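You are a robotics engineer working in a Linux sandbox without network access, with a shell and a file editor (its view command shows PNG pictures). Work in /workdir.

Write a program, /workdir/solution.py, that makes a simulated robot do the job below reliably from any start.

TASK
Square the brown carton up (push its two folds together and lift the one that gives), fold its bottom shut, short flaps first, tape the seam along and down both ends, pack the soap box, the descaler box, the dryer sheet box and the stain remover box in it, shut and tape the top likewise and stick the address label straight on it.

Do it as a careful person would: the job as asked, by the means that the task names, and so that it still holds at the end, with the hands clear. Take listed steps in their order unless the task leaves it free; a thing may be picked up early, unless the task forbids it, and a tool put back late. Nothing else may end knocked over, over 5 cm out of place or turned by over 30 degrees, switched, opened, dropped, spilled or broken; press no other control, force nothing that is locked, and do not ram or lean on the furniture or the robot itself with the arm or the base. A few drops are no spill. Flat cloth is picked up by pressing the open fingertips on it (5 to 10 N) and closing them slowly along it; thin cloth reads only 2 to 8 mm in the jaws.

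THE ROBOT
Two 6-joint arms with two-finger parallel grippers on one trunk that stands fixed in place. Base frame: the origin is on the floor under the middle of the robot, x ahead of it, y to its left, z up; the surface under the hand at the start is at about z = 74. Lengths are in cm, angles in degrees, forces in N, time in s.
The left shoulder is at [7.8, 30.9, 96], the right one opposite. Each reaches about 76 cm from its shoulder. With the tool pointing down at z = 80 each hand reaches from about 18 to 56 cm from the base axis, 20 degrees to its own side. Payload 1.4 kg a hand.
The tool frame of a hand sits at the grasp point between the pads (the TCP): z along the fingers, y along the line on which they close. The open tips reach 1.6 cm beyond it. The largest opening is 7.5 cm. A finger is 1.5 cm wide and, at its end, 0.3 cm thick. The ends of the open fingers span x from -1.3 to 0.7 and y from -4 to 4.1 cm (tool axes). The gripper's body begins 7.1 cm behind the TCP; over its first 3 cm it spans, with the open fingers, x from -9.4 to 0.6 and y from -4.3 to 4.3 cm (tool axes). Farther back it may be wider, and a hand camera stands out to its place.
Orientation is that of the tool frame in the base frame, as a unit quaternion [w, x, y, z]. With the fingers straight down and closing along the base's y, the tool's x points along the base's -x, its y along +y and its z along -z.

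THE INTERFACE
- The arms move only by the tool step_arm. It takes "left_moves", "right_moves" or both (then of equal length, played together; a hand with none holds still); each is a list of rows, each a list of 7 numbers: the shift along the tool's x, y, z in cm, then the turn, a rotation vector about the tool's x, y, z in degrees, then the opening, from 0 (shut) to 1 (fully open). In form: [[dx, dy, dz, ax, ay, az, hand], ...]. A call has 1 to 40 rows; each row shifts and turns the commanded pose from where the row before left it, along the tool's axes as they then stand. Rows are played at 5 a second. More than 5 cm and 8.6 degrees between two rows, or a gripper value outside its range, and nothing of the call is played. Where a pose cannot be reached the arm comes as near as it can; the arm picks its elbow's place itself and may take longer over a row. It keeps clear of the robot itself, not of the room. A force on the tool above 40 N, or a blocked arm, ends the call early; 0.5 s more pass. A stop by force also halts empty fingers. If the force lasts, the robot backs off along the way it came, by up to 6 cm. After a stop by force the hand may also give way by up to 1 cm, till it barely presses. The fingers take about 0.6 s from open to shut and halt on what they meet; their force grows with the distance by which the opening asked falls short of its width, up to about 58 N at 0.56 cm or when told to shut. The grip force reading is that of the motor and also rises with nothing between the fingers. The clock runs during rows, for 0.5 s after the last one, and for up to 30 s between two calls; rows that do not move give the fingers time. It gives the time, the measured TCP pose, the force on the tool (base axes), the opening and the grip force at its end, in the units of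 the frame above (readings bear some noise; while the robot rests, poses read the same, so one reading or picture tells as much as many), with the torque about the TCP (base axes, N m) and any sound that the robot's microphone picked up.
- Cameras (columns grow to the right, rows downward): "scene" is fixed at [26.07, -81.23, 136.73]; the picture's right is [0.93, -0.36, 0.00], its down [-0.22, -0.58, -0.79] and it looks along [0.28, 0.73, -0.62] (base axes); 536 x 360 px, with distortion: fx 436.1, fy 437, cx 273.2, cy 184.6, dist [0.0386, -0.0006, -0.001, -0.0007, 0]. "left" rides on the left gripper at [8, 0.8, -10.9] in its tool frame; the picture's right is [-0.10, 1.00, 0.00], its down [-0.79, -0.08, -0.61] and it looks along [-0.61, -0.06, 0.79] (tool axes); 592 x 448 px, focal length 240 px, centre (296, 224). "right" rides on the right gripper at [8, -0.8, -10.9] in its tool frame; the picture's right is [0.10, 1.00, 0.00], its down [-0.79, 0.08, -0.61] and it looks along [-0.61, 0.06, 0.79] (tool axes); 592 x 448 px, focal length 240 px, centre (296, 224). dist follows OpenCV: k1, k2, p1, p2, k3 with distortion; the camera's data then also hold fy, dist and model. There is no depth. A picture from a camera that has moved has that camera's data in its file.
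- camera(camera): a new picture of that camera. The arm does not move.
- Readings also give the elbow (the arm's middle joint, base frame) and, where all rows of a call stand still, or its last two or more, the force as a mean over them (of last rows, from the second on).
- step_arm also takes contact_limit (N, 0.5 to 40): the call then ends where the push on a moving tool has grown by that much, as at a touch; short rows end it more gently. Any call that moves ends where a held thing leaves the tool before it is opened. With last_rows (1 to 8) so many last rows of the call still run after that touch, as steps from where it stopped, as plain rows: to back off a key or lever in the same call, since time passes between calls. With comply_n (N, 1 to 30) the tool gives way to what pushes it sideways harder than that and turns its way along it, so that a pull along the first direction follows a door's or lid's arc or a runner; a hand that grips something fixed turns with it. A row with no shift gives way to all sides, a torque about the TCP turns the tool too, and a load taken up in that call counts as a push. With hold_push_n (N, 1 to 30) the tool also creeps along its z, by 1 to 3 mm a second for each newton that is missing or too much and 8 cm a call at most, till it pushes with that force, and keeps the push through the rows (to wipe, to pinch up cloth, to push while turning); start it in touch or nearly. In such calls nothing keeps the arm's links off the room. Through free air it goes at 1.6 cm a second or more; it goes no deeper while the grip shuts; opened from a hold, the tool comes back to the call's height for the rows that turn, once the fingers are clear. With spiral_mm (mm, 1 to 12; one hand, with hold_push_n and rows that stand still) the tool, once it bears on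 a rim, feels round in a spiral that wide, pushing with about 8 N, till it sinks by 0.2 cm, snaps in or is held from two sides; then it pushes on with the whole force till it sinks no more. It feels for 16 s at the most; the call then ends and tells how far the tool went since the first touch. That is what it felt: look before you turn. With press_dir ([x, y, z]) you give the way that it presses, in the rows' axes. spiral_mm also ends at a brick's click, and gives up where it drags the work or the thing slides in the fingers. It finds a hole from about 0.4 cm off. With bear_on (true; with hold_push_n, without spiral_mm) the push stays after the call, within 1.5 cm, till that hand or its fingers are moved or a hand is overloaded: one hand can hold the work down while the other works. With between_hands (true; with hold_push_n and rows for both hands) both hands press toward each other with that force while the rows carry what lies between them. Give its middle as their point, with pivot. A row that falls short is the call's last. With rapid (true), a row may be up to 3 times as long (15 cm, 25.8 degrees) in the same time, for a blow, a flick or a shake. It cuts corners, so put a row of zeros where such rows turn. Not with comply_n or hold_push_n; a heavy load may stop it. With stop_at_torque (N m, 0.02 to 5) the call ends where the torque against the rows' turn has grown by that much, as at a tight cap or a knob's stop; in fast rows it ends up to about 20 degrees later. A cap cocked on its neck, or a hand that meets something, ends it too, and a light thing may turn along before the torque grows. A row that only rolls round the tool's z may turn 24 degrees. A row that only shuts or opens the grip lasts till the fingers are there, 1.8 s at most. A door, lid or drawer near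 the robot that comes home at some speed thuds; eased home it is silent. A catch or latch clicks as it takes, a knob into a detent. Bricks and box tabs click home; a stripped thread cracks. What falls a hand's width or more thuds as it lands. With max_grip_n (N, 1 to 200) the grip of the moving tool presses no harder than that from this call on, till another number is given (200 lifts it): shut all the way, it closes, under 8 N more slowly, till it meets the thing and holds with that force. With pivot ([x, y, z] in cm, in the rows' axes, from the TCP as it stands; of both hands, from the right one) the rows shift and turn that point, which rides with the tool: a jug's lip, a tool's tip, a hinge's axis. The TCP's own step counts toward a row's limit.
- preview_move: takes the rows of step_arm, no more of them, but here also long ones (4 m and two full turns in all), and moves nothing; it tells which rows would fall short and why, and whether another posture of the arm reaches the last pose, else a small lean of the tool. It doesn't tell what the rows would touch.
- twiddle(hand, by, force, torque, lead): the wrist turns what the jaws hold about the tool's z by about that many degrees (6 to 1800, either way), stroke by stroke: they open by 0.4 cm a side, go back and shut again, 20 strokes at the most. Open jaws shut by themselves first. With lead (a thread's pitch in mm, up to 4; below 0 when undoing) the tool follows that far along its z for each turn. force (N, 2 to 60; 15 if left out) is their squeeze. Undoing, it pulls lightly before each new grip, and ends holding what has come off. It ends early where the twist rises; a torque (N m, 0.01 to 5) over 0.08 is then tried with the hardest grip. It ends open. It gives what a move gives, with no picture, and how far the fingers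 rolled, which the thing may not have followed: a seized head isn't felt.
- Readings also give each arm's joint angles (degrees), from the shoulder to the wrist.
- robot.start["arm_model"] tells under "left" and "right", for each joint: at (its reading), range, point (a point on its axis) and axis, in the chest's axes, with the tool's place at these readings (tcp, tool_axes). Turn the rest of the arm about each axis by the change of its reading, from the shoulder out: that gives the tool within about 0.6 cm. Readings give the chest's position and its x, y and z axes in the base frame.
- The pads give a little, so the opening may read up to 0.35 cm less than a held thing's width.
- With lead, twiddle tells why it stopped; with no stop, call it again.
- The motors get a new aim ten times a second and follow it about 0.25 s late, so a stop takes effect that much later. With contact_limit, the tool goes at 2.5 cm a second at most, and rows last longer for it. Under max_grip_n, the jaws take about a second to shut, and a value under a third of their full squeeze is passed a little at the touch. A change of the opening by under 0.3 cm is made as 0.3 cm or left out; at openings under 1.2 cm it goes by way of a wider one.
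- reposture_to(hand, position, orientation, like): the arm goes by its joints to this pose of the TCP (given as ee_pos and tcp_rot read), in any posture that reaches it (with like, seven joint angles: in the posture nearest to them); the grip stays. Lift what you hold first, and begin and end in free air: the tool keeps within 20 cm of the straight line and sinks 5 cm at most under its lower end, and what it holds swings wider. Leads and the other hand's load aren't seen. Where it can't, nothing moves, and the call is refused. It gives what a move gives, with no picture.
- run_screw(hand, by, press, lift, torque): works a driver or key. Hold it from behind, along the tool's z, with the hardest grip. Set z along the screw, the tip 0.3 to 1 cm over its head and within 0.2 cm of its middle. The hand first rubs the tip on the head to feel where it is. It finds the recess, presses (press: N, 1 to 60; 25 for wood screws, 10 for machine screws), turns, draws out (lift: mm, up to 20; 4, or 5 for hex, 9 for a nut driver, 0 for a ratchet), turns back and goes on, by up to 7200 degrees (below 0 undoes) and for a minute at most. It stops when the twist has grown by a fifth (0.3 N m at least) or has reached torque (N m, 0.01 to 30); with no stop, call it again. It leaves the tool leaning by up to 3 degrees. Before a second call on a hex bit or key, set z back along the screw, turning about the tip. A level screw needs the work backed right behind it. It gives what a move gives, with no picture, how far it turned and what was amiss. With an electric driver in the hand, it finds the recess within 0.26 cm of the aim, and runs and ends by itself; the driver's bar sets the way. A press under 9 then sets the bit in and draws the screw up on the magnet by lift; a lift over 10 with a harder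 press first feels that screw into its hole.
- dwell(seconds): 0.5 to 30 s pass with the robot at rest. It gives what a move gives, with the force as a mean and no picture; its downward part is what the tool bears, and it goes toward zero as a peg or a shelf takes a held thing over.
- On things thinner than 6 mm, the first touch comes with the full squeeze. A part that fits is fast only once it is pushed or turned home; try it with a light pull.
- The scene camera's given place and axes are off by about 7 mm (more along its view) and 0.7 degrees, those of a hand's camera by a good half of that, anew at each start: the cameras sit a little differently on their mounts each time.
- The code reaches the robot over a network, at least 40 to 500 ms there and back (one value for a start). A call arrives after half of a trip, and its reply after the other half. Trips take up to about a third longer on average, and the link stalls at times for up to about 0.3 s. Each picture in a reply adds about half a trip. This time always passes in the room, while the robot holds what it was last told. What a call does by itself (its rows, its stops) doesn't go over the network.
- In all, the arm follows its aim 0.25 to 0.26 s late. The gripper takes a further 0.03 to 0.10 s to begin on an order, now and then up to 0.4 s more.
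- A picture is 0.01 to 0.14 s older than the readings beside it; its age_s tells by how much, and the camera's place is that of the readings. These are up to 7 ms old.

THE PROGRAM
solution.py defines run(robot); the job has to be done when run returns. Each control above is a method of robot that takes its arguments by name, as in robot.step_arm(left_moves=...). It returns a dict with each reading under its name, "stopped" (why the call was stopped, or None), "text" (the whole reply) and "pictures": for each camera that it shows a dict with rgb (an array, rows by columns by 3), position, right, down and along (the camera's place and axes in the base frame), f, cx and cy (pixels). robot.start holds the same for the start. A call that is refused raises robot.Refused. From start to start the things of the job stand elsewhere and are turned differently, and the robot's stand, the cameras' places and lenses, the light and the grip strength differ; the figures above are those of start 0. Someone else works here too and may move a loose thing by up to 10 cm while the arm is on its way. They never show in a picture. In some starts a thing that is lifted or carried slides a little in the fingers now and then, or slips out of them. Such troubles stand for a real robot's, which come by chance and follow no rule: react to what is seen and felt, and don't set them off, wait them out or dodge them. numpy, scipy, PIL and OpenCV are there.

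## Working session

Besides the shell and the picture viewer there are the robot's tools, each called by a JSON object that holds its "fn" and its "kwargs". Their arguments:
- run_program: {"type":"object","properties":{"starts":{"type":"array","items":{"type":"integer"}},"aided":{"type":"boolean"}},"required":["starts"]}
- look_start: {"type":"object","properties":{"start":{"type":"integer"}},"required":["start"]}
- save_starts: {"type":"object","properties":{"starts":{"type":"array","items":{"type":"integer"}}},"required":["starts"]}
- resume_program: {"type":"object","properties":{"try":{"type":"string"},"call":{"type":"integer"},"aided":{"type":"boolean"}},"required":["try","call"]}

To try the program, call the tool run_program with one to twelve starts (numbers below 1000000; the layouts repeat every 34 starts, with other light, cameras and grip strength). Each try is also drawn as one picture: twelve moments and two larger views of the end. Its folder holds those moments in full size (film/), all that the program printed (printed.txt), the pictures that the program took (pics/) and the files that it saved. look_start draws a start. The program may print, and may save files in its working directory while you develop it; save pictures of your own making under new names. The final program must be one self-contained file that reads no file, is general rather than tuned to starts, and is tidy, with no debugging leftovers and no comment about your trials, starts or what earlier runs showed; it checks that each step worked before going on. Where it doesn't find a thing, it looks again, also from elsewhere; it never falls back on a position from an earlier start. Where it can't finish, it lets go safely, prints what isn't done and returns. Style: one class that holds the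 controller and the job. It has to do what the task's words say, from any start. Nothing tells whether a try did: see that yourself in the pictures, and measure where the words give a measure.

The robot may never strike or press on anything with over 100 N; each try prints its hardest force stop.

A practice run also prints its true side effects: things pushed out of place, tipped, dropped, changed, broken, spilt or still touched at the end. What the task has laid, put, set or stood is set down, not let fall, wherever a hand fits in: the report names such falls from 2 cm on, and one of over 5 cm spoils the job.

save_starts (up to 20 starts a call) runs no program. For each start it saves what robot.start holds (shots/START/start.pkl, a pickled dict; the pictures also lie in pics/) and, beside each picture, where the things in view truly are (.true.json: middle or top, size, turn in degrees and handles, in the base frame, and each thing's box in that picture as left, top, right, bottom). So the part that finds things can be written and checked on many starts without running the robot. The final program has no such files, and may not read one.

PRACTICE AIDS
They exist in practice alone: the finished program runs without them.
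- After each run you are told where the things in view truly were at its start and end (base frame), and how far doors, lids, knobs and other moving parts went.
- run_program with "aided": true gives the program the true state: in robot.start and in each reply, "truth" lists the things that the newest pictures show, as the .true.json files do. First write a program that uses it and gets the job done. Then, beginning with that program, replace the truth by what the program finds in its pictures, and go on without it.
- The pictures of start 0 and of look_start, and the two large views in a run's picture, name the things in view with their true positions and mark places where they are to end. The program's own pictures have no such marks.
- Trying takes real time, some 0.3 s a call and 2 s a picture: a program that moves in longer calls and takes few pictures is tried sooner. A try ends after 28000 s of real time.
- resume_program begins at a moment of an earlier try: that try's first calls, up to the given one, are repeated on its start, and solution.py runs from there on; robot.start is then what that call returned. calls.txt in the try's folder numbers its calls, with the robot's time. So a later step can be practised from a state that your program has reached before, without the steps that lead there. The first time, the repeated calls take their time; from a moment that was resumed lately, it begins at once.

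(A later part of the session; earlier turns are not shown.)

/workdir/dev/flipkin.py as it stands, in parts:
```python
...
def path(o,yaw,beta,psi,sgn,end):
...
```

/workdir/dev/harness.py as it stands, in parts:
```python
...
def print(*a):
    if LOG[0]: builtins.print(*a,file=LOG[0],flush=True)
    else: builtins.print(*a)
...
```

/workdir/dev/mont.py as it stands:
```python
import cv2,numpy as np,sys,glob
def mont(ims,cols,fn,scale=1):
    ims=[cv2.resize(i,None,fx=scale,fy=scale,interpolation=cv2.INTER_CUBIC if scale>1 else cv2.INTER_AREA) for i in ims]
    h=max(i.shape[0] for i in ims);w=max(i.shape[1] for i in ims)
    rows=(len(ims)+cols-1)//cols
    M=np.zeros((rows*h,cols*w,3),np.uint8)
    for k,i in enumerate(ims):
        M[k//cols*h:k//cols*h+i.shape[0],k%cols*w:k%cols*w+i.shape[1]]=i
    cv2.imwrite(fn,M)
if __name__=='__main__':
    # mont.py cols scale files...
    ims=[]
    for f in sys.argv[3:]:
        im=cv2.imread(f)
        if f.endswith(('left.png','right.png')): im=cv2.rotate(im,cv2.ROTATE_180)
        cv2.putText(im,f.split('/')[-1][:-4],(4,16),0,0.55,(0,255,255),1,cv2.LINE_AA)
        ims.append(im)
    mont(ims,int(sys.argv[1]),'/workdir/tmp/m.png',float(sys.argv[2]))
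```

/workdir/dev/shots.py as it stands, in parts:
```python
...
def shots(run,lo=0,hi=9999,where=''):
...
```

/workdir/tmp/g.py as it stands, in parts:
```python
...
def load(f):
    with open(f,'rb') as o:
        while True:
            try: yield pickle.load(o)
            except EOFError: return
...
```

```bash
cd /workdir; export OMP_NUM_THREADS=1 OPENBLAS_NUM_THREADS=1; python - <<'E'
import pickle
L=pickle.load(open('runs/102_start425/log.pkl','rb'))
for x in L: print(type(x), len(x) if hasattr(x,'__len__') else x)
S=pickle.load(open('runs/102_start425/shots.pkl','rb'))
print(type(S), len(S))
E
cat dev/harness.py | head -90
```

```text
<class 'int'> 1
<class 'dict'> 2
<class 'numpy.ndarray'> 30
<class 'dict'> 23
<class 'dict'> 7
"""Development harness: logging, checkpoints, truth in place of vision, mock robot."""
import sys,os,pickle,glob,time,traceback,inspect
sys.path.insert(0,'/workdir/dev')
import job
from job import *
from scipy.optimize import least_squares
np.set_printoptions(precision=1,suppress=True,linewidth=220)
SKIP=('robot','reading','T','random')
import builtins
LOG=[None]
def print(*a):
    if LOG[0]: builtins.print(*a,file=LOG[0],flush=True)
    else: builtins.print(*a)
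def carton_truth(T,lastn=None):
    M={'':(0,-7.6,0),'back wall':(0,7.6,0),'left wall':(10.65,0,0),'right wall':(-10.65,0,0)}
    for e,k in(('bottom',-1),('top',1)):
        M.update({f'front {e} flap':(0,-7.5,5.05*k),f'back {e} flap':(0,7.5,5.05*k),f'left {e} flap':(10.6,0,4.7*k),f'right {e} flap':(-10.6,0,4.7*k)})
    ns=[t['n'] for n,t in T.items() if n.startswith('brown carton') and 'inside' not in n]
    ok=[k for k in ns if ns.count(k)>=4]
    if not ok: return None
    nn=max(ok); a,b=[],[]
    for k,m in M.items():
        t=T.get(('brown carton '+k).strip())
        if t and t['n']>=nn: a.append(m); b.append(t['pivot'] if 'flap' in k else t['centre'])
    a,b=np.array(a),np.array(b); sh0=0
    for k,f in(('left wall',1),('right wall',1),('back wall',-1)):
        t=T.get('brown carton '+k)
        if t and t['n']>=nn: sh0=np.radians(t['now']-90)*f
    def model(sh): q=a.copy(); q[:,0]+=a[:,1]*np.sin(sh); q[:,1]*=np.cos(sh); return q
    q=model(sh0); R0=Rotation.align_vectors(b-b.mean(0),q-q.mean(0))[0]
    res=lambda x:np.r_[(x[3:6]+Rotation.from_rotvec(x[:3]).apply(model(x[6]))-b).ravel(),(x[6]-sh0)*(30 if sh0 else .05)]
    x=least_squares(res,np.r_[R0.as_rotvec(),b.mean(0),sh0]).x; R=Rotation.from_rotvec(x[:3]).as_matrix()
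    fl={''.join(w[0] if w!='bottom' else 'B' for w in n.split()[2:-1]):t['now'] for n,t in sorted(T.items()) if t['n']>=nn and n.endswith('flap')}
    return x[3:6],R,-np.degrees(x[6]),fl,nn
def flat_truth(T):
    """centre and heading of u (to the left) of the flat carton"""
    M={'':(0,7.5),'back wall':(0,-7.5),'left wall':(0,10.5),'right wall':(0,-10.5)}
    for e,k in(('bottom',-1),('top',1)):
        M.update({f'front {e} flap':(8.9*k,7.5),f'back {e} flap':(8.9*k,-7.5),f'left {e} flap':(8.5*k,10.5),f'right {e} flap':(8.5*k,-10.5)})
    a,b=[],[]
    for k,m in M.items():
        t=T.get(('brown carton '+k).strip())
        if t: a.append(complex(*m)); b.append(complex(*t['centre'][:2]))
    a,b=np.array(a),np.array(b); r=((b-b.mean())*np.conj(a-a.mean())).sum(); r/=abs(r); c=b.mean()-r*a.mean()
    return vec(c.real,c.imag,TABLE+0.5),np.degrees(np.angle(r))+90
def thing_truth(T,name):
    if name=='carton': c,y=flat_truth(T); return vec(*c[:2],y)
    t=T.get({'gun':'red tape gun','label':'address label'}.get(name,name))
    if t is None: return np.full(3,np.nan)
    return vec(*(t['handles'][0]+rot(Z,t['yaw'])@ROLL if name=='gun' else t['centre'])[:2],t['yaw']+90*(name=='label'))
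def belief(p,name):
    if name=='carton': return vec(*p.centre[:2],heading(p.axes[:,0]))
    if name=='gun': return p.gun.copy()
    if name=='label': c,y=p.label; return vec(*c[:2],y)
    c,R,_=p.obstacles[name]; return vec(*c[:2],heading(R[:,0]))
def thing_error(p,T,name):
    e=belief(p,name)-thing_truth(T,name); e[2]=wrap(e[2],180); return e
def survey_report(p,T):
    return ' '.join(f'{n[:4]}{thing_error(p,T,n)}' for n in('carton','gun','label',*BOXES))+f" edge {p.table_edge:.0f} back {p.obstacles['back'][0][0]-20:.0f} left {p.obstacles['left'][0][1]-20:.0f}"
class Proxy:
    def __init__(s,robot,n=0):
        s.r=robot; s.n=n; s.start=robot.start; s.T={}; s.Refused=robot.Refused; s.note(robot.start); s.mock=type(robot).__name__=='Mock'; s.t0=time.time()
    def note(s,r):
        for t in r.get('truth',[]): s.T[t['name']]=dict(t,n=s.n)
    def carton(s):
        c=carton_truth(s.T)
        if c is None or c[4]!=s.n: return ''
        p,R,sk,fl,_=c
        return f' C{p} y{heading(R[:,0]):.0f} uz{np.degrees(np.arcsin(R[2,0])):.0f} w{heading((np.cross(R[:,0],Z)@R[:,2],R[2,2])):.0f} sk{sk:.0f} '+' '.join(f'{k}{v:.0f}' for k,v in fl.items() if abs(v)>2.5 and not 88.5<v<91.5)
    def where(s):
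        return '/'.join(f'{f.function}:{f.lineno}' for f in inspect.stack(0)[2:] if f.filename.endswith('job.py') and f.function not in('play','move','run','<lambda>','work','follow'))[:60]
    def camera(s,camera):
        r=s.r.camera(camera=camera); s.n+=1; s.note(r)
        if not s.mock:
            with open('shots.pkl','ab') as o: pickle.dump(dict(n=s.n,camera=camera,where=s.where(),T=s.T,state=s.p.state(),reading={k:v for k,v in s.p.reading.items() if k not in('pictures','truth')},pic=r['pictures'][camera]),o)
        return r
    def reposture_to(s,**kw):
        r=s.r.reposture_to(**kw); s.n+=1; s.note(r); print(f"#{s.n} reposture {kw['hand']} moved {norm(vec(*r[kw['hand']+'_ee_pos'])-kw['position']):.1f} dt {r['t']-s.p.reading['t']:.1f}",r['stopped'] or '')
        return r
    def step_arm(s,**kw):
        p=s.p; warn=''; aim=dict(p.command)
        for h in OTHER:
            P,R,g=aim[h]
            for row in kw.get(h+'_moves',[]): P,R,g=P+R@row[:3],R@spin(row[3:6]),row[6]
            aim[h]=(P,R,g)
        old_aim=p.command; p.command=aim
        try: return s.step2(kw)
        finally: p.command=old_aim
    def step2(s,kw):
        p=s.p; warn=''
```

```bash
cd /workdir; export OMP_NUM_THREADS=1 OPENBLAS_NUM_THREADS=1; python - <<'E'
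import pickle,sys
sys.path.insert(0,'dev')
f=open('runs/102_start425/shots.pkl','rb')
last=None
while True:
    try: s=pickle.load(f)
    except EOFError: break
    g=s['T'].get('red tape gun')
    if g and (s['n'] in(188,189,191,192,200,201,205) or last is None): print(s['n'],s['camera'],g)
    last=s
E
cat src/b_things.py; grep -n "def find_gun" -A32 src/d_vision.py; grep -n "def gun_shape" -A12 src/b_vision.py
```

```text
3 left {'name': 'red tape gun', 'centre': [49.9, -52.2, 76.9], 'size': [30.7, 12.5, 5.8], 'yaw': 12.0, 'tilt': 0, 'foot_top_z': [74.0, 79.8], 'handles': [[41.1, -55.9, 76.9]], 'n': 3}
188 left {'name': 'red tape gun', 'centre': [53.1, -32.5, 108.7], 'size': [30.7, 12.5, 5.8], 'yaw': -54.0, 'tilt': 89, 'foot_top_z': [92.2, 125.3], 'handles': [[49.9, -28.1, 116.6]], 'n': 188}
189 scene {'name': 'red tape gun', 'centre': [53.1, -32.5, 108.7], 'size': [30.7, 12.5, 5.8], 'yaw': -54.0, 'tilt': 89, 'foot_top_z': [92.2, 125.3], 'handles': [[49.9, -28.1, 116.6]], 'n': 189}
191 left {'name': 'red tape gun', 'centre': [52.4, -31.5, 109.3], 'size': [30.7, 12.5, 5.8], 'yaw': -52.0, 'tilt': 90, 'foot_top_z': [92.7, 125.9], 'handles': [[49.1, -27.3, 117.1]], 'n': 191}
192 scene {'name': 'red tape gun', 'centre': [52.4, -31.5, 109.3], 'size': [30.7, 12.5, 5.8], 'yaw': -52.0, 'tilt': 90, 'foot_top_z': [92.7, 125.9], 'handles': [[49.1, -27.3, 117.1]], 'n': 192}
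200 right {'name': 'red tape gun', 'centre': [52.4, -31.5, 109.3], 'size': [30.7, 12.5, 5.8], 'yaw': -52.0, 'tilt': 90, 'foot_top_z': [92.7, 125.9], 'handles': [[49.1, -27.3, 117.1]], 'n': 192}
201 scene {'name': 'red tape gun', 'centre': [52.4, -31.5, 109.3], 'size': [30.7, 12.5, 5.8], 'yaw': -52.0, 'tilt': 90, 'foot_top_z': [92.7, 125.9], 'handles': [[49.1, -27.3, 117.1]], 'n': 192}
205 right {'name': 'red tape gun', 'centre': [52.4, -31.5, 109.3], 'size': [30.7, 12.5, 5.8], 'yaw': -52.0, 'tilt': 90, 'foot_top_z': [92.7, 125.9], 'handles': [[49.1, -27.3, 117.1]], 'n': 192}

# The carton: u along its long side, v along its short side, w along the tube.
HALF_LONG, HALF_SHORT, HALF_HIGH, FLAP, CARD = 10.65, 7.6, 5.05, 7.4, 0.35
CREASES = (10.5, 7.5)  # u and v of the upright creases, on the walls' inner faces
SHORT_HINGE, LID = 4.7, 0.6  # short flaps' hinges above the middle; shut flaps' top above those hinges
FLAT_SKEW = 88
OPEN, TENT, SHUT = (0, 0, 0, 0), (86, 86, 36, 44), (90, 90, 90, 90)  # flap angles: left, right, far, near
FOLD_YAW, TAPE_YAW = 90, 128
HOLD = 6.5  # u at which the left hand holds the long flaps shut

BOXES = {'soap box': vec(8.2, 5.0, 3.2), 'descaler box': vec(8.0, 4.8, 4.2),
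         'dryer sheet box': vec(8.5, 5.2, 3.6), 'stain remover box': vec(7.5, 4.0, 3.6)}

# The tape gun, from a point on its handle: x towards the head, z up while it lies.
ROLLER, ROLL, GUN_MASS_CENTRE = vec(23.5, -3.3, 0), vec(13.2, 2.55, 0), vec(12, 1, 0)
GUN_WEIGHT, GUN_HEIGHT, TAPE_WIDTH = 4.5, 2.9, 4.8
WALL_GIVE = 0.4  # how far wall and pads give under the roller
HANDLE, HUB = (vec(1.25, 0, 0), vec(7.2, 1.1, 1.4)), (2.45, 3.75)
GUN_PARTS = {'handle': HANDLE, 'roll': (ROLL, vec(5.2, 5.2, 2.9)), 'roller': (vec(21, -1.5, 0), vec(4, 3.2, 2.9))}
GUN_BALLS = vec((-5, 0, 0, 2), (-1, 0, 0, 2), (6, 0, 0, 2), (*ROLL, 5.8), (19, -1, 0, 3), (*ROLLER, 2.7))
# Grips on its handle: the first is the one for taping, the others serve to slide it about.
GUN_GRIPS = [(vec(5.5, 0, -2), down(0, 20, 180)), (vec(3.5, 0, -2), down(0, 35)), (vec(1.5, 0, -2), down(0, 8)),
             (vec(-1, 0, -1.6), down(0, 48)), (vec(1.5, 0, -2), down(180, 22))]
GUN_STEP = vec(3.5, 3.5, 20)

LABEL = vec(11.4, 7.6, 0.1)
LABEL_HEIGHT, LABEL_SIDE = 7.5, 2.9
FEEDER = (vec(2.6, 0, -3.75), vec(5.9, 6, 3.75))  # from the label's middle, x away from its free end


def working_gun(yaw, lean):
    """Axes of the gun standing on its roller, its handle leaning towards the heading yaw."""
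    return rot(Z, yaw) @ rot(Y, lean) @ np.column_stack([-Z, -X, Y])


PARKED = {LEFT: (vec(25, 48, 98), down(35, 10)), RIGHT: (vec(22, -55, 99), down(-55, 15))}
BOX_GRIP, FLOOR = 22, 0.8
QUARTERS = [(1, -1), (1, 1), (-1, -1), (-1, 1)]  # of the carton's floor, by the signs of u and v
GRID = vec(*[[(x, y, TABLE) for y in range(-72, 51)] for x in range(12, 91)])
FOOT = vec(*[(x, y, 0) for x in (-1, -0.5, 0, 0.5, 1) for y in (-1, 0, 1)])
116:    def find_gun(self, views=None):
117-        """Seek the gun in these pictures or, to begin with, from above the right part of the table."""
118-        if not views:
119-            self.set_gun(*self.gun)
120-            self.free_hands(RIGHT)
121-            self.travel(RIGHT, vec(36, self.gun_home[1] / 2 - 24, 102), down(-8, 22), 1)
122-        self.set_gun(*self.find('tape gun', views or self.look(RIGHT, 'scene'), 'gun', [gun_shape], 5, 6, range(-30, 330, 10), least=0.5).values)
123-
124-    def find_box(self, name, views=None):
125-        sizes = [BOXES[name][order] for order in ([[0, 1, 2]] if views else [[0, 1, 2], [0, 2, 1], [1, 2, 0]])]
126-        fit = self.find(name, views, name, [lying(size) for size in sizes], 2, 5, range(0, 180, 20), least=0.45)
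127-        self.set_box(name, fit.values, fit.values[2], sizes[fit.variant])
128-
129-    def find_label(self, views=None):
130-        self.set_label(*self.find('label', views, 'label', [label_shape], LABEL_HEIGHT, 7, range(-45, 46, 15)).values)
131-
132-    def bare_table(self, views):
133-        return np.max([sample(evidence(view, 'table'), project(view, GRID)) for view in views], 0) > 0.5
134-
135-    def survey(self):
136-        """Find the table, the things of the job and what else stands about."""
137-        first = [self.view(camera, picture) for camera, picture in self.robot.start['pictures'].items()]
138-        views = self.look_round()
139-        bare = cv2.morphologyEx(self.bare_table(views).astype(np.uint8), cv2.MORPH_OPEN, np.ones((5, 5)))
140-        outlines = cv2.findContours(bare, cv2.RETR_EXTERNAL, cv2.CHAIN_APPROX_SIMPLE)[0]
141-        corners = np.vstack([part for part in outlines if cv2.contourArea(part) > 100])
142-        self.on_table = cv2.fillConvexPoly(0 * bare, cv2.convexHull(corners), 1).astype(np.float32)
143-        finders = {'flat carton': self.find_flat_carton, 'tape gun': self.find_gun, 'label': self.find_label,
144-                   **{name: partial(self.find_box, name) for name in BOXES}}
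145-        for what in 2 * list(finders):  # a vague fit is made again when the others have told how the cameras sit
146-            if self.vague.get(what, True):
147-                finders[what](views)
148-        for view in first + views:
200:def gun_shape(values):
201-    """The tape gun's red parts, its handle and the hub of its roll, from the roll's place and the heading."""
202-    roll, axes = vec(*values[:2], TABLE + GUN_HEIGHT), rot(Z, values[2])
203-    return [block(roll + axes @ (HANDLE[0] - ROLL), axes, HANDLE[1]), roll + HUB[0] * Z + HUB[1] * RING]
```

```bash
cd /workdir; export OMP_NUM_THREADS=1 OPENBLAS_NUM_THREADS=1; python - <<'E'
import pickle,sys,numpy as np
f=open('runs/102_start425/shots.pkl','rb')
while True:
    try: s=pickle.load(f)
    except EOFError: break
    if s['n'] in(200,205):
        p=s['pic']; 
        pts={200:[(292,231,79.4),(347,245,75),(272,182,92)],205:[(348,639-403,79.4),(400,657-403,75)]}[s['n']]
        for x,y,z in pts:
            x/=.9;y/=.9
            d=np.array(p['along'])+np.array(p['right'])*(x-p['cx'])/p['f']+np.array(p['down'])*(y-p['cy'])/p['f']
            o=np.array(p['position']); print(s['n'],o+d*(z-o[2])/d[2])
E
tail -30 runs/102_start425/printed.txt | cut -c1-250; grep -c "" runs/102_start425/log.txt; grep -l "right hand lost" runs/0[89]*/log.txt runs/1*/log.txt | wc -l; grep -h -B6 "TROUBLE the right hand lost" runs/09*/log.txt runs/1*/log.txt | grep "stopped in row" | cut -c1-110
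```

```text
200 [117.04707395 -44.17355156  79.4       ]
200 [155.60327332  -9.08504733  75.        ]
200 [ 54.26306157 -50.74107814  92.        ]
205 [132.29683048   9.89049512  79.4       ]
205 [196.82472695  79.53227559  75.        ]
FAILED tape the tape does not cover the seam and both ends
400
2
#193 roll:1717/tape_seam:1784/tape:1755 R[ 55.1 -32.  109.6] e0.9 F1 g0.00 C[ 43.8 -20.9  86.6] y130 uz-0 w-90
```

```bash
cd /workdir; export OMP_NUM_THREADS=1 OPENBLAS_NUM_THREADS=1; python - <<'E'
import pickle,sys,numpy as np
f=open('runs/102_start425/shots.pkl','rb')
while True:
    try: s=pickle.load(f)
    except EOFError: break
    if s['n'] in(200,205):
        p=s['pic']; 
        pts={200:[(292,231,79.4),(347,245,75),(272,182,92)],205:[(348,639-403,79.4),(400,657-403,75)]}[s['n']]
        for x,y,z in pts:
            x=592-x/.9;y=448-y/.9
            d=np.array(p['along'])+np.array(p['right'])*(x-p['cx'])/p['f']+np.array(p['down'])*(y-p['cy'])/p['f']
            o=np.array(p['position']); print(s['n'],o+d*(z-o[2])/d[2])
E
grep -h "the right hand: *\|(right hand): the" runs/0[89]*/log.txt runs/1*/log.txt | grep -i "left the tool\|g0.0" | cut -c1-130; cat dev/pic.py
```

```text
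200 [ 70.12447017 -59.5541743   79.4       ]
200 [ 69.82604797 -74.83573025  75.        ]
200 [ 72.15222634 -54.01500428  92.        ]
205 [ 70.68671903 -58.55861266  79.4       ]
205 [ 69.67276581 -72.86187628  75.        ]
#232 travel:610/put_gun_down:1493/tape_seam:1566/tape:1526 R[ 51.2 -50.   94.2] e13.9 F1 g0.00 C[ 44.5 -20.   86.6] y138 uz-0 w-90
#545 bring_gun:1486/take_gun:1506/tape_seam:1573/tape:1554 R[ 51.6 -47.3  79.1] e0.6 F1 g0.00 C[ 43.4 -19.7  79.2] y132 uz0 w90 sk
#560 take_gun:1510/tape_seam:1573/tape:1554 R[ 52.6 -47.6  81.4] e0.8 F1 g0.00 C[ 43.4 -19.7  79.2] y132 uz0 w90 sk-1  {'stopped':
#291 take_box:1831/put_in:1951/fetch:1928/pack:1989 R[46.2 -1.8 82. ] e0.6 F2 g1.42 C[ 39.4 -21.4  79.2] y88 uz-0 w90 sk-1  {'stop
#21 open_tube:1148/square_up:1044 L[35.9 -0.8 75.1] e2.2 F1 g0.00 R[ 59.4 -20.2  96.4] e18.4 F1 g1.44 C[ 50.8 -11.6  77.1] y141 uz
#198 travel:618/take_gun:1625/tape_seam:1698/tape:1679 R[ 51.1 -35.8  95.3] e20.2 F1 g0.00 C[ 42.  -21.3  86.6] y127 uz-0 w-90 sk-
#352 travel:618/put_in:1990/fetch:1952/pack:2017 R[40.  -7.6 99.5] e9.1 F1 g1.13 C[ 43.7 -21.1  79.2] y87 uz0 w90 sk-1 lt3 {'stopp
#553 travel:618/take_gun:1625/tape_seam:1698/tape:1679 R[ 47.1 -42.3  81.5] e29.5 F1 g0.00 C[ 42.  -20.6  79.2] y128 uz0 w90 sk-1 
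#332 put_in:1995/fetch:1952/pack:2017 R[ 41.7 -14.1  82. ] e12.9 F3 g5.71 C[ 42.7 -21.3  79.2] y84 uz-0 w90 sk-1  {'stopped': 'sto
#43 open_tube:1142/square_up:1044 L[41.4 -2.2 74.3] e14.5 F7 g0.00 R[ 60.  -35.1  74.5] e14.3 F3 g1.46 C[ 50.1 -17.7  74.6] y118 u
#64 open_tube:1142/square_up:1044 L[41.6 -2.2 74.3] e14.5 F2 g0.00 R[ 59.8 -35.4  74.6] e14.4 F5 g1.05 C[ 50.4 -17.9  74.6] y119 u
#85 open_tube:1142/square_up:1044 L[41.8 -2.7 74.3] e14.5 F6 g0.00 R[ 60.6 -36.   74.9] e14.6 F2 g1.90 C[ 50.7 -18.3  74.6] y119 u
#106 open_tube:1142/square_up:1044 L[42.1 -2.9 74.3] e14.4 F2 g0.00 R[ 60.2 -35.6  74.8] e14.2 F1 g0.55 C[ 50.8 -18.4  74.6] y119 
#127 open_tube:1142/square_up:1044 L[42.  -3.  74.3] e14.5 F8 g0.00 R[ 61.1 -36.3  74.9] e14.7 F3 g1.46 C[ 51.  -18.6  74.6] y119 
#148 open_tube:1142/square_up:1044 L[44.4 -5.5 76.9] e10.8 F1 g0.00 R[ 59.  -33.1  75. ] e10.4 F6 g2.27 C[ 48.7 -14.2  74.6] y116 
#20 open_tube:1142/square_up:1044 L[36.8 -1.1 74.6] e14.4 F1 g0.00 R[ 55.8 -33.5  74.7] e14.7 F3 g1.44 C[ 46.5 -15.7  74.6] y119 u
#198 travel:631/take_gun:1665/tape_seam:1764/tape:1745 R[ 52.2 -34.8  94.9] e20.5 F0 g0.00 C[ 41.9 -21.2  86.6] y127 uz-0 w-90 sk-
#425 bring_gun:1634/take_gun:1660/tape_seam:1764/tape:1745 R[ 47.2 -49.5  79.2] e0.4 F3 g0.00 C[ 47.2 -19.9  86.6] y157 uz-0 w-90 
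#193 roll:1717/tape_seam:1784/tape:1755 R[ 55.1 -32.  109.6] e0.9 F1 g0.00 C[ 43.8 -20.9  86.6] y130 uz-0 w-90 sk-1 bB73 fB79 {'st
"""dev/pic.py cols scale RUN:call[,call...] ... : montage of the program's pictures by the log's call numbers (or lo-hi ranges, with /camera)"""
import sys,pickle,cv2; sys.path.insert(0,'/workdir/dev')
from mont import mont
ims=[]
for a in sys.argv[3:]:
    run,sel=a.split(':'); sel,_,cam=sel.partition('/'); R=[[int(x) for x in s.split('-')] for s in sel.split(',')]
    f=open(f'/workdir/runs/{run}/shots.pkl','rb')
    while True:
        try: d=pickle.load(f)
        except EOFError: break
        if any(r[0]<=d['n']<=r[-1] for r in R) and d['camera'][0] in (cam or 'lrs'):
            im=d['pic']['rgb'][...,::-1].copy()
            if d['camera']!='scene': im=cv2.rotate(im,cv2.ROTATE_180)
            cv2.putText(im,f"{run[4:]} {d['n']} {d['camera']}",(4,16),0,0.55,(0,255,255),1,cv2.LINE_AA); ims.append(im)
mont(ims[:12],int(sys.argv[1]),'/workdir/tmp/m.png',float(sys.argv[2]))
```

```bash
cd /workdir; cat dev/final.py; cat src/c_control.py
```

```text
"""build the self-contained solution.py from dev/job.py"""
import re,subprocess
subprocess.run(['python','/workdir/dev/build.py'],check=True)
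t=''.join(l for l in open('/workdir/dev/job.py') if not re.match(r'\s*self\.trace\(',l))
t=re.sub(r'except RuntimeError as trouble:\n(?=\s+self\.free_hands)','except RuntimeError:\n',t)
assert 'trace' not in t
compile(t,'solution.py','exec'); open('/workdir/solution.py','w').write(t); print(len(t.split('\n')),'lines')

class Lost(RuntimeError):
    """What a hand held has left it."""


class Packer:
    def __init__(self, robot):
        self.robot = robot
        self.reading = robot.start
        self.errors = SimpleNamespace(mean=np.zeros(30), spread=np.diag(ERRORS**2))
        self.command = {hand: (*self.read_pose(hand), 1.0) for hand in OTHER}
        self.load = {hand: EMPTY for hand in OTHER}  # balls round what a hand holds
        self.obstacles = {}
        self.skew = FLAT_SKEW
        self.heard = ''
        self.sizes = dict(BOXES)  # length, width and height as the boxes lie
        self.misses = Counter()  # failed grasps, by box
        self.gun_misses = []  # failed grasps of the gun, as (grip, pose)
        self.filled = dict.fromkeys(QUARTERS, 0)
        self.casts, self.vague = {}, {}
        self.gun_moved = False
        self.random = np.random.default_rng(0)
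        for hand in OTHER:  # the offsets turn the tool much more than they shift it
            links = np.zeros((3, 30))
            links[:, OFFSETS[hand]] = jacobian(hand, inverse(hand, vec(40, MOUNT[hand][1] / 2, 86), down())[0])[3:]
            self.learn(links, np.full(3, 0.5), ZERO)

    # ------------------------------------------------------------------ moving

    def learn(self, links, play, value, doubt=0):
        """Take in that links @ errors, but for some play, has this value."""
        mean, spread = self.errors.mean, self.errors.spread
        expected = links @ spread @ links.T + np.diag(play**2)
        gain = spread @ links.T @ np.linalg.inv(expected)
        self.errors = SimpleNamespace(mean=mean + gain @ (value - links @ mean),
                                      spread=spread + gain @ (doubt - expected) @ gain.T + 0.0003 * np.diag(ERRORS**2))

    def correct(self, hand, tcp, axes, sign=1):
        """The true pose that goes with a read one or, with sign -1, the other way round."""
        q = inverse(hand, tcp, axes)[0]
        (p0, p1), (r0, r1), _ = forward(hand, [q, q + sign * self.errors.mean[OFFSETS[hand]]])
        return tcp + p1 - p0, r1 @ r0.T @ axes

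    def read_pose(self, hand, reading=None):
        reading = reading or self.reading
        w, x, y, z = reading[hand + '_tcp_rot']
        return vec(*reading[hand + '_ee_pos']), Rotation.from_quat([x, y, z, w]).as_matrix()

    def pose(self, hand):
        return self.correct(hand, *self.read_pose(hand))

    def aim(self, hand, point=TIP):
        """Where the point is told to be, with the tool's axes and opening."""
        tcp, axes = self.correct(hand, *self.command[hand][:2])
        return tcp + axes @ point, axes, self.command[hand][2]

    def tip(self, hand, point=TIP):
        tcp, axes = self.pose(hand)
        return tcp + axes @ point

    def gap(self, hand):
        return self.reading[hand + '_finger_gap']

    def force(self, hand):
        return vec(*self.reading[hand + '_force'])

    def play(self, paths, **options):
        """Play lists of (tcp, axes, opening), one entry a row. False if the robot was stopped."""
        first = 0
        while first < len(next(iter(paths.values()))):
            poses = {hand: list(accumulate(path[first:first + 40], one_row, initial=self.command[hand])) for hand, path in paths.items()}
            rows = {hand + '_moves': [np.r_[a[1].T @ (b[0] - a[0]), turn_between(a[1], b[1]), np.clip(b[2], 0, 1)].tolist()
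                                      for a, b in zip(way, way[1:])] for hand, way in poses.items()}
            try:
                before, self.reading = self.reading, self.robot.step_arm(**rows, **options)
            except self.robot.Refused as refusal:
                raise RuntimeError(f'a move was refused: {refusal}')
            self.heard += self.reading.get('heard') or ''
            ended = re.search(r'(?:stopped in|as far as the arm can:) row (\d+)', self.reading['text'])
            played = int(ended[1]) if ended else 40
            first += played
            for hand, way in poses.items():
                self.command[hand] = way[min(played, len(way) - 1)]
            if stop := self.reading['stopped']:
                self.renew_aims({hand: self.reading if hand in paths else before for hand in OTHER}, [hand for hand in OTHER if hand not in paths])
                for hand in OTHER:
                    if len(self.load[hand]) and f'({hand} hand): the held thing left' in stop:
                        self.load[hand] = EMPTY
                        raise Lost(f'the {hand} hand lost what it held')
                return False
            self.renew_aims({hand: self.reading for hand in paths if f'{hand} hand out of reach' in self.reading['text']})
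        return True

    def renew_aims(self, readings, still=()):
        """A stop or a row that fell short has changed the aims. Fix them where the hands stood; a hand that held still then bears on as before."""
        aims = {hand: self.aim(hand) for hand in still}
        for hand, reading in readings.items():
            self.command[hand] = (*self.read_pose(hand, reading), self.command[hand][2])
            with suppress(self.robot.Refused):
                self.reading = self.robot.reposture_to(hand=hand, position=reading[hand + '_ee_pos'], orientation=reading[hand + '_tcp_rot'],
                                                       like=reading[hand + '_joint angles'])
        for hand, aim in aims.items():
            if norm(aim[0] - self.aim(hand)[0]) > 1.2:
                self.move(**{hand: aim}, step=1)

    def move(self, left=None, right=None, step=3, turn=7, wait=0, point=TIP, **options):
        """Straight moves through waypoints (place of the point, axes, opening); None keeps a part."""
        ways = {hand: way if isinstance(way, list) else [way]
                for hand, way in ((LEFT, left), (RIGHT, right)) if way is not None}
        paths, wanted = {hand: [] for hand in ways}, {hand: self.aim(hand, point) for hand in ways}
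        for index in range(max(map(len, ways.values()))):
            legs = {}
            for hand, way in ways.items():
                p, axes, opening = wanted[hand] = [old if new is None else new for new, old in
                                                   zip((*way[min(index, len(way) - 1)], None, None), wanted[hand])]
                p0, r0, g0 = (paths[hand] or [self.command[hand]])[-1]
                p1, r1 = self.correct(hand, p - axes @ point, axes, -1)
                legs[hand] = p0 + r0 @ point, p1 + r1 @ point - p0 - r0 @ point, r0, turn_between(r0, r1), g0, opening - g0
            count = max(max(norm(shift) / step, norm(rotvec) / turn, (norm(shift) + np.radians(norm(rotvec)) * norm(point)) / 4.9, 1)
                        for _, shift, _, rotvec, _, _ in legs.values())
            for hand, (p, shift, axes, rotvec, opening, widening) in legs.items():
                for t in np.linspace(0, 1, int(np.ceil(count - 1e-6)) + 1)[1:]:
                    turned = axes @ spin(rotvec * t)
                    paths[hand].append((*within_reach(hand, p + shift * t - turned @ point, turned), opening + widening * t))
        return self.play({hand: path + path[-1:] * wait for hand, path in paths.items()}, **options)

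    def reach(self, hand, *way, step=1.5, free=1, within=np.inf):
        """Go through the waypoints, making good at each what the friction of the joints leaves. False if held back."""
        lag = ZERO
        for p, *rest in way:
            for attempt in range(3):
                self.move(**{hand: (p + lag, *rest)}, step=step, turn=4.5 * step, wait=1)
                error = (p - self.tip(hand)) * free
                if not 0.5 < norm(error) < within + 2:
                    break
                lag = np.clip(lag + 0.8 * error, -3, 3)
            if norm(error) > within:
                return False
        return True

    def grip(self, hand, opening, **options):
        return self.move(**{hand: (None, None, opening)}, wait=2, **options)

    def feel_table(self, hand):
        """Learn the hand's height from a fingertip that is pressed on the table."""
        tcp, axes = self.read_pose(hand)
        corner = min((vec(x, side * (self.gap(hand) / 2 + 0.3), TIP[2]) for x in (-1, 0.6) for side in (-1, 1)), key=lambda c: axes[2] @ c)
        links = np.zeros((1, 30))
        links[0, OFFSETS[hand]] = jacobian(hand, inverse(hand, tcp, axes)[0], corner)[5]
        height = self.tip(hand, corner)[2]
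        self.trace(f'table {hand} {height - TABLE:.2f} lag {height - self.aim(hand, corner)[0][2]:.2f}')
        if height - self.aim(hand, corner)[0][2] > 0.6 and abs(height - TABLE) < 1.2:
            self.learn(links, vec(0.12), vec(TABLE - tcp[2] - axes[2] @ corner))

    def balls(self, hand, joints, opening):
        """Centres and radii of balls that cover the arm, the hand and its load."""
        fingers = FINGER_BALLS + vec(0, 3.75 * opening, 0, 0)
        tool = np.vstack([fingers, fingers * vec(1, -1, 1, 1), HAND_BALLS, self.load[hand]])
        tcp, axes, links = forward(hand, joints)
        centres = tcp[..., None, :] + tool[:, :3] @ np.swapaxes(axes, -1, -2)
        return np.concatenate([centres, links], -2), np.r_[tool[:, 3], LINK_RADII]

    def posture(self, hand, p, axes, point=TIP):
        """The joint angles that bring the point to p, and how far the motors then are from their limits."""
        q, margin = inverse(hand, p - axes @ point, axes)
        read = q - self.errors.mean[OFFSETS[hand]]
        return q, margin + min((read - LOWEST).min(), (HIGHEST - read).min()) - min((q - LOWEST).min(), (HIGHEST - q).min())

    def joints(self, hand):
        return inverse(hand, *self.command[hand][:2])[0] + self.errors.mean[OFFSETS[hand]]

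    def clearance(self, hand, joints, opening, ignore=()):
        """Distance of the arm in these postures from everything known."""
        centres, radii = self.balls(hand, joints, opening)
        room = np.full(centres.shape[:-1], 20.0)
        if 'arm' not in ignore:
            other, other_radii = self.balls(OTHER[hand], self.joints(OTHER[hand]), self.command[OTHER[hand]][2])
            flat = centres.reshape(-1, 3)
            squares = (flat**2).sum(1)[:, None] + (other**2).sum(1) - 2 * flat @ other.T
            room = (np.sqrt(np.maximum(squares, 0)) - other_radii).min(1).reshape(room.shape) - 1.5
        if 'table' not in ignore:
            room = np.minimum(room, centres[..., 2] - TABLE)
        room = np.minimum(room, box_distance(centres, *TRUNK, *[box for name, box in self.obstacles.items() if name not in ignore]))
        return (room - radii).min(-1)

    def route(self, hand, goal, opening):
        """Joint corners of a short way to the goal posture that keeps clear of things, or None."""
        start = self.joints(hand)
        weight = vec(1, 1, 1, 0.5, 0.4, 0.25)
        allowed = min(1.5, self.clearance(hand, np.array([start, goal]), opening).min() - 0.4)

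        def rate(vias):
            ends = np.broadcast_to([start, goal], (len(vias), 2, 6))
            corners = np.concatenate([ends[:, :1], vias, ends[:, 1:]], 1)
            legs = np.diff(corners, axis=1)
            lengths = norm(legs * weight)
            samples = corners[:, :-1, None] + legs[:, :, None] * np.linspace(0, 1, 13)[1:, None]
            room = self.clearance(hand, samples.reshape(-1, 6), opening).reshape(samples.shape[:3])
            nearness = (np.maximum(3.5 - room, 0).mean(2) * lengths).sum(1)
            cost, worst = lengths.sum(1) + 3 * nearness, room.min((1, 2))
            if len(self.load[hand]):  # what is held is carried low
                tcp, axes, _ = forward(hand, samples[:, :, 1::2].reshape(len(vias), -1, 6))
                middle = tcp + axes @ self.load[hand][:, :3].mean(0)
                cost += ((middle[:, 1:, 2] - TABLE) * (norm(np.diff(middle, axis=1)) + np.repeat(lengths, 6, 1)[:, 1:] / 20)).sum(1) / 4
            return cost + 300 * np.maximum(allowed - worst, 0), worst

        best = start + (goal - start) * vec(0.25, 0.5, 0.75)[:, None]
        (cost,), (worst,) = rate(best[None])
        for attempt in range(24):
            if (worst > 3 and not len(self.load[hand])) or (attempt >= 8 and worst >= allowed):
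                break
            spread = (20, 14, 10, 7, 5, 12, 4, 3)[attempt % 8] / weight
            noise = self.random.normal(size=(50, 3, 6)) * 0.5 + self.random.normal(size=(50, 1, 6)) * 0.7
            vias = np.clip(best + noise * spread * self.random.random((50, 3, 1)), LOWEST + 7, HIGHEST - 7)
            costs, worsts = rate(vias)
            i = costs.argmin()
            if costs[i] < cost:
                best, cost, worst = vias[i], costs[i], worsts[i]
        return np.vstack([start, best, goal]) if worst >= allowed else None

    def travel(self, hand, p, axes, opening=None, point=TIP, speed=1.0):
        """Go through free air to a pose, round whatever is in the way."""
        opening = self.command[hand][2] if opening is None else opening
        goal, margin = self.posture(hand, p, axes, point)
        for attempt in range(3):
            corners = self.route(hand, goal, max(opening, self.command[hand][2])) if margin > -3 else None
            if corners is None:
                raise RuntimeError(f'the {hand} arm has no clear way to {np.round(p)}')
            if self.follow(hand, corners, opening, speed / (1 + attempt)):
                return
            self.move(**{hand: (self.tip(hand) + 5 * Z, None)}, step=1.5)
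        raise RuntimeError(f'the {hand} arm was stopped on its way')

    def follow(self, hand, corners, opening, speed):
        fine = np.vstack([corners[0]] + [np.linspace(a, b, 40)[1:] for a, b in zip(corners, corners[1:])])
        tcp, r, _ = forward(hand, fine)
        turned = np.degrees(Rotation.from_matrix(np.swapaxes(r[:-1], 1, 2) @ r[1:]).magnitude())
        rows = np.r_[0, np.cumsum(np.maximum(norm(np.diff(tcp, axis=0)) / 4.2, turned / 7.8) / speed + 1e-6)]
        picks = np.linspace(0, rows[-1], int(rows[-1]) + 2)[1:]
        tcp, r, _ = forward(hand, np.column_stack([np.interp(picks, rows, joint) for joint in fine.T]))
        return self.move(**{hand: [(*pose, opening) for pose in zip(tcp, r)]}, step=4.9, turn=8.5, point=ZERO)
```

```bash
cd /workdir; sed -n 1,250p src/e_job.py
```

```text
    # ------------------------------------------------------------------ the carton's state

    def choose_spot(self):
        """Where the carton is worked on: in reach of both hands, on the table and clear of the gun."""
        self.spot = (np.clip(self.table_edge + 12, 41, 45), np.clip(self.gun[1] + 19.5, -21, -16))
        self.taping_spot = (min(self.spot[0] + 1, 44), self.spot[1])
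        self.lying_spot = (np.clip(self.table_edge + 21, 43.5, 46), -16)
        self.folding_spot = (max(self.table_edge + 9.2, 39), max(self.table_edge - 43, -13), FOLD_YAW)

    def set_carton(self, centre=None, axes=None, skew=None, upper=None, lower=None):
        """Note the carton's pose, its skew from square and the flap angles at its two ends."""
        for name, value in (('centre', centre), ('axes', axes), ('skew', skew), ('upper', upper), ('lower', lower)):
            if value is not None:
                setattr(self, name, value)
        high, low = (HALF_HIGH + 0.3 + FLAP * max(0, cos(min(flaps))) for flaps in (self.upper, self.lower))
        half = vec(HALF_LONG + 0.2 + HALF_SHORT * abs(sin(self.skew)), HALF_SHORT * cos(self.skew) + 0.3, (high + low) / 2)
        self.obstacles['carton'] = (self.centre + self.axes[:, 2] * (high - low) / 2, self.axes, half)

    def at(self, u, v, w):
        """A point of the carton, measured from the middle between the upper short flaps' hinges."""
        return self.centre + self.axes @ vec(u + v * sin(self.skew), v * cos(self.skew), w + SHORT_HINGE)

    def strayed(self, place, yaw, allowed):
        return norm(self.centre[:2] - place) > allowed or abs(heading(self.axes[:, 0]) - yaw) > 10

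    def rate(self, hand, options, poses, ignore=(), room=1.5):
        """Of the (cost, option) pairs, the best one, counting how well its poses (tip, axes, opening) are in reach and clear."""
        best_cost, best = np.inf, None
        for cost, option in sorted(options, key=lambda pair: pair[0]):
            trouble = 0
            for p, axes, opening in poses(option):
                q, margin = self.posture(hand, p, axes)
                gap = self.clearance(hand, q, opening, ignore) if margin > 2 else -np.inf
                trouble = max(trouble, 0.015 * max(0, 18 - margin)**2 + 3 * max(0, room - gap)**2)
                if cost + trouble >= best_cost:
                    break
            else:
                best_cost, best = cost + trouble, option
        return best_cost, best

    def choose(self, hand, *choice, **how):
        option = self.rate(hand, *choice, **how)[1]
        if option is None:
            raise RuntimeError(f'the place is out of the {hand} hand\'s reach')
        return option

    # ------------------------------------------------------------------ squaring up

    def square_up(self):
        for failed, (spread, squeeze) in enumerate(((1.45, 27), (1.45, 27), (1.0, 20), (1.9, 27), (0.6, 24), (1.45, 18), (2.3, 24))):
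            for slid in range(3):
                if self.plan_squaring()[0] < 5 + 5 * slid - 2 * failed or not self.slide_flat_carton():
                    break
                self.clear_space()
            if self.open_tube(spread, squeeze):
                return
            self.find_flat_carton()
            self.clear_space()
        raise RuntimeError('the folds did not give')

    def plan_squaring(self):
        """How awkward the folds are to reach; where along the left one to push and with what axes; the right hand's axes."""
        frame, fold = self.fold_frame()
        options = [(0.1 * abs(x) + 0.15 * abs(tilt - 29) + 0.05 * abs(ahead), (x, rot(X, -tilt) @ down(0, ahead)))
                   for x in (0, -1.5, 1.5, -3, 3) for tilt in (29, 25, 34) for ahead in (0, 10, -10)]
        left = self.rate(LEFT, options, lambda o: [(fold + frame @ vec(o[0], y, 0.3), frame @ o[1], 0) for y in (0, 1.5)], ('carton', 'table', 'arm'))
        x = left[1][0] / 2 if left[1] else 0
        options = [(0.1 * ahead + 0.3 * (25 - tilt), rot(X, tilt) @ down(0, ahead)) for tilt in (25, 20, 15) for ahead in (0, 8, 16, 24, 32)]
        right = self.rate(RIGHT, options, lambda tool: [(fold + frame @ vec(x, y, z), frame @ tool, 0.2) for y, z in ((-38, 6), (-37, 1), (-24, 16))],
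                          ('carton', 'table', 'arm'), 0.5)
        if right[1] is None:
            return np.inf, None, None
        p = fold + frame @ vec(x, -36, 1)
        softness = norm(pushing(RIGHT, p, frame @ right[1], frame[:, 1])[0] - p)  # a soft posture cannot push hard
        return left[0] + right[0] + 100 * max(0, softness - 0.63), left[1], right[1]

    def slide_flat_carton(self):
        """Drag the flat carton to where its folds are easier to reach. False if there is no such place."""
        start = vec(*self.centre[:2], heading(self.axes[:, 0]))
        others = [box for name, box in self.obstacles.items() if name != 'carton']
        sheet = vec(*product(np.linspace(-18, 18, 13), np.linspace(-12.4, 12.4, 9), [1]))

        def cost(goal):
            if min(box_distance(placed(start + (goal - start) * t, sheet), *others).min() - t for t in (0.3, 0.6, 1)) < 0:
                return np.inf
            self.take_carton_pose(*goal, FLAT_SKEW)
            return self.plan_squaring()[0] + 0.25 * norm((goal - start) * vec(1, 1, 0.2)) + max(0, self.table_edge + 14 - goal[0])

        goals = [start + step for step in product((0, -3, -6, -9), (0, -3, 3, -6, 6), vec(0, 0.5, 1) * (FOLD_YAW - start[2]))]
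        goal = min(goals, key=cost)
        self.take_carton_pose(*start, FLAT_SKEW)
        if goal is goals[0]:
            return False
        self.drag_carton(goal, [(0.3 * (15 - u) + 0.2 * v, vec(u, v, 1)) for u in (15, 12, 9) for v in (0, 3, 8)])
        self.find_flat_carton(self.look_at_carton())
        return True

    def drag_carton(self, goal, spots):
        """Drag the carton to a place and heading under both hands' fingertips, set on the best of the (cost, (u, v, height)) spots."""
        start, grips = vec(*self.centre[:2], heading(self.axes[:, 0])), {}
        for hand, side in ((LEFT, 1), (RIGHT, -1)):
            options = [(cost + 0.04 * tilt, (spot * vec(side, 1, 1), down(heading(self.centre - MOUNT[hand]), tilt)))
                       for cost, spot in spots for tilt in (10, 25, 40, 50)]
            grips[hand] = self.choose(hand, options, lambda o: [(placed(pose, o[0]) + rise * Z, o[1], 0) for pose in (start, goal) for rise in (0, 5)],
                                      ('carton', 'table', 'arm'))
            self.travel(hand, placed(start, grips[hand][0]) + 5 * Z, grips[hand][1], 0)

        def pressed(hand, t, force):
            point, axes = grips[hand]
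            pull = placed(goal, point) - placed(start, point)
            return pushing(hand, placed(start + (goal - start) * t, point), axes, force * (0.4 * (t > 0) * pull / max(norm(pull), 2) - Z))

        self.move(**{hand: [pressed(hand, t, force) for t, force in ((0, 0), (0, 7), (0.1, 7), (0.5, 7), (1, 7))] for hand in OTHER}, step=0.8, wait=2)
        self.move(**{hand: [(self.tip(hand) + rise * Z, grips[hand][1]) for rise in (0, 6)] for hand in OTHER}, step=1.5)
        self.take_carton_pose(*goal, self.skew)

    def open_tube(self, spread, squeeze):
        """Push the folds together, lift the right one and bend the creases past square."""
        frame, left_fold = self.fold_frame()
        cost, left_grip, right_tool = self.plan_squaring()
        if cost > 45:
            raise RuntimeError('the folds are out of reach')
        x, left_tool = left_grip

        def place(x, y, z):
            return left_fold + frame @ vec(x, y, z)

        corner = TIP + (spread / 2 + 0.3) * Y
        seam = (spread + 0.6) * right_tool[2, 1]

        def left(y, force):
            return pushing(LEFT, place(x, y, 0.2), frame @ left_tool, frame @ force)

        def right(y, z, force):
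            p, axes = pushing(RIGHT, place(x / 2, y, z), frame @ right_tool, frame @ force, point=corner)
            return p + axes @ (TIP - corner), axes

        self.travel(RIGHT, place(x / 2, -37.7, 6), frame @ right_tool, spread / 7.5, corner)
        self.travel(LEFT, place(x, 1.5, 6), frame @ left_tool, 0)
        planned = left_fold
        if not self.glance(LEFT, RIGHT):
            return False
        self.set_carton(skew=FLAT_SKEW)
        frame, left_fold = self.fold_frame()
        if norm(left_fold - planned) > 3:
            return False
        self.move([left(1.5, Z), left(1.5, -6 * Z)], [right(-37.7, seam + 1, ZERO), right(-37.7, seam, -6 * Z)], step=1, wait=1)
        self.feel_table(LEFT)
        self.feel_table(RIGHT)
        floor = self.tip(LEFT)[2]
        self.move([left(0, -3 * Y - 7 * Z), left(0, -10 * Y - 7 * Z)],
                  [right(-35.8, seam, 2 * Y - 4 * Z), right(-35.4, seam, 10 * Y - 3 * Z)], step=0.6, wait=2)
        start, contact = frame.T @ (self.tip(LEFT) - left_fold), frame.T @ (self.tip(RIGHT, corner) - left_fold)

        def arc(angle, force, radius=15):
            p = contact + vec(0, 15 - radius * cos(angle), radius * sin(angle) - 15 * sin(2))
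            return p[1], p[2], force * (start - p) * vec(0, 1, 1) / norm(start - p)

        def lift(*steps):
            """Go through these angles with these forces. The distance of the tips then, 0 after a stop."""
            moved = self.move([left(start[1], -0.85 * force * Y - 7 * Z) for _, force in steps], [right(*arc(*s)) for s in steps], step=1, wait=2)
            self.trace(f'span {norm(self.tip(RIGHT, corner) - self.tip(LEFT)):.1f}')
            return moved * norm(self.tip(RIGHT, corner) - self.tip(LEFT))

        # Tips that ride up or come too close have slipped; tips that stay apart lift a carton that is still flat.
        self.trace(f'span {norm(contact - start):.1f} rise {self.tip(LEFT)[2] - floor:.2f}')
        touching = self.tip(LEFT)[2] < floor + 0.6 and norm(contact - start) > 33.3
        pressed = touching and lift((2, squeeze)) > 32 and lift((6, squeeze), (12, squeeze))
        lifted = pressed > 31.5 and lift((20, 0.8 * squeeze), (32, 0.55 * squeeze))
        if not 30.5 < lifted < pressed + 0.15:
            if lifted > 30.5:
                lift((15, 12), (2, 8))
            self.leave_folds()
            return False
        steps = [(45, 8), (60, 4), (75, 2), (90, 1), (105, 1), (118, 1)]
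        self.move([left(start[1], -force * Y - 3 * Z) for _, force in steps], [right(*arc(a, f, 14.5)) for a, f in steps], step=1.2, wait=1)
        aside = self.choose(LEFT, [(0.1 * back, place(x - back, 14, 12)) for back in (0, 4, 8, 12, 16)],
                          lambda p: [(p, frame @ left_tool, 0)], ('carton', 'arm'))
        self.move(left=[(place(x, 5, 6), frame @ left_tool), (aside, None)])
        self.move(right=[right(*arc(a, 0, 14)[:2], -3 * Z) for a in (126, 134, 140)], step=1, wait=10)
        self.move(right=[right(*arc(a, 0, radius)) for a, radius in ((130, 14.5), (118, 14.8), (106, 15.2), (94, 16), (78, 17.5), (55, 19))], step=1.5)
        self.set_carton(place(0, -11, HALF_SHORT), skew=6)
        with suppress(RuntimeError):
            self.see_carton(skews=(0, -12, 12, 24))
            return True
        return False

    def fold_frame(self):
        """Axes of the flat carton, y towards its left fold, and the middle of that fold."""
        frame = rot(Z, heading(self.axes[:, 0]) - 90)
        return frame, vec(*self.centre[:2], TABLE) + sum(CREASES) * frame[:, 1]

    def leave_folds(self):
        outward = self.axes[:, 0]
        self.move(*[[(self.tip(hand) + side * outward + rise * Z, self.pose(hand)[1]) for rise in (0, 8)]
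                    for hand, side in ((LEFT, 1), (RIGHT, -1))], step=1.5)

    def bring_to_work_spot(self):
        """Slide the lying tube, held low between the fingertips, to the free part of the table."""
        yaw, foot = heading(self.axes[:, 0]), HALF_SHORT * sin(self.skew)
        start, goal = vec(*self.centre[:2], TABLE + 1.6) + self.axes[:, 0] * foot, vec(*self.lying_spot, TABLE + 1.6)
        if norm(goal - start) > 2.5 or abs(yaw - FOLD_YAW) > 5:
            self.carry([(start + (goal - start) * t, yaw + (FOLD_YAW - yaw) * t, 0, 5) for t in (0, 0.33, 0.67, 1)], self.skew)
            self.set_carton(vec(goal[0], goal[1] - foot, self.centre[2]), rot(Z, FOLD_YAW) @ rot(X, -90))
            self.see_carton(skews=(0, -12, 12))

    def stand_up(self):
        for attempt in range(4):
            self.bring_to_work_spot()
            self.lift_by_flap()
            self.see_how_it_lies()
            if self.axes[2, 2] > 0.5:
                return
        raise RuntimeError('the carton did not stand up')

    def lift_by_flap(self):
        """Lift the lying tube by its upper bottom flap and stand it on its other end."""
        frame = rot(Z, heading(self.axes[:, 0]) - 90)
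        reach = HALF_HIGH + FLAP
        pivot = vec(*self.centre[:2], TABLE) + frame @ vec(reach, -1, 0)
        edge = vec(-2 * reach, 0, 2 * HALF_SHORT * cos(self.skew) - 0.2)

        def tool(pitch):
            return frame @ rot(Y, pitch - 90) @ down(90, 33)

        def scoop(pitch):
            opening = 1 - pitch / 50
            return (pivot + frame @ (rot(Y, pitch) @ edge + rot(Y, 45) @ vec(3.7, 0, 3.75 * opening)), tool(45), opening)

        first = scoop(0)[0] - 1.2 * Z
        self.travel(RIGHT, first + vec(-8, -1.5, 3.5), tool(45), 1)
        self.reach(RIGHT, (first + vec(-5.5, -1, 2.5),), (first,))
        self.move(right=[scoop(pitch) for pitch in range(5, 46, 5)], step=2, wait=1)
        self.grip(RIGHT, 0)
        held, caught = scoop(45)[0], self.pinches(RIGHT)
        self.set_carton(vec(self.folding_spot[0], -13, TABLE + reach), rot(Z, FOLD_YAW))
        end = self.at(CREASES[1] * sin(self.skew) - 1, -7.5, 4)
        way = [(held + vec(-3, 0, 2), tool(53)), (end + vec(-2, 0, 3.5), tool(75)), (end + 1.2 * Z, self.axes @ rot(X, -4) @ down(0, 33))]
        if caught and self.move(right=way, step=1.5, turn=4, wait=1):
            self.move(right=(end, None), step=1, wait=1)
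            self.leave_far_flap()
        else:
            self.grip(RIGHT, 0.6)
            self.move(right=(self.tip(RIGHT) + vec(-7, 0, 7), None), step=2)

    # ------------------------------------------------------------------ folding

    def fold(self, hand, hinge, inward, tool, end, hold, force=2.5, ease=11, angle=0):
        """Push a flap over with the fingertips, following it round, while the other hand holds the carton.
```

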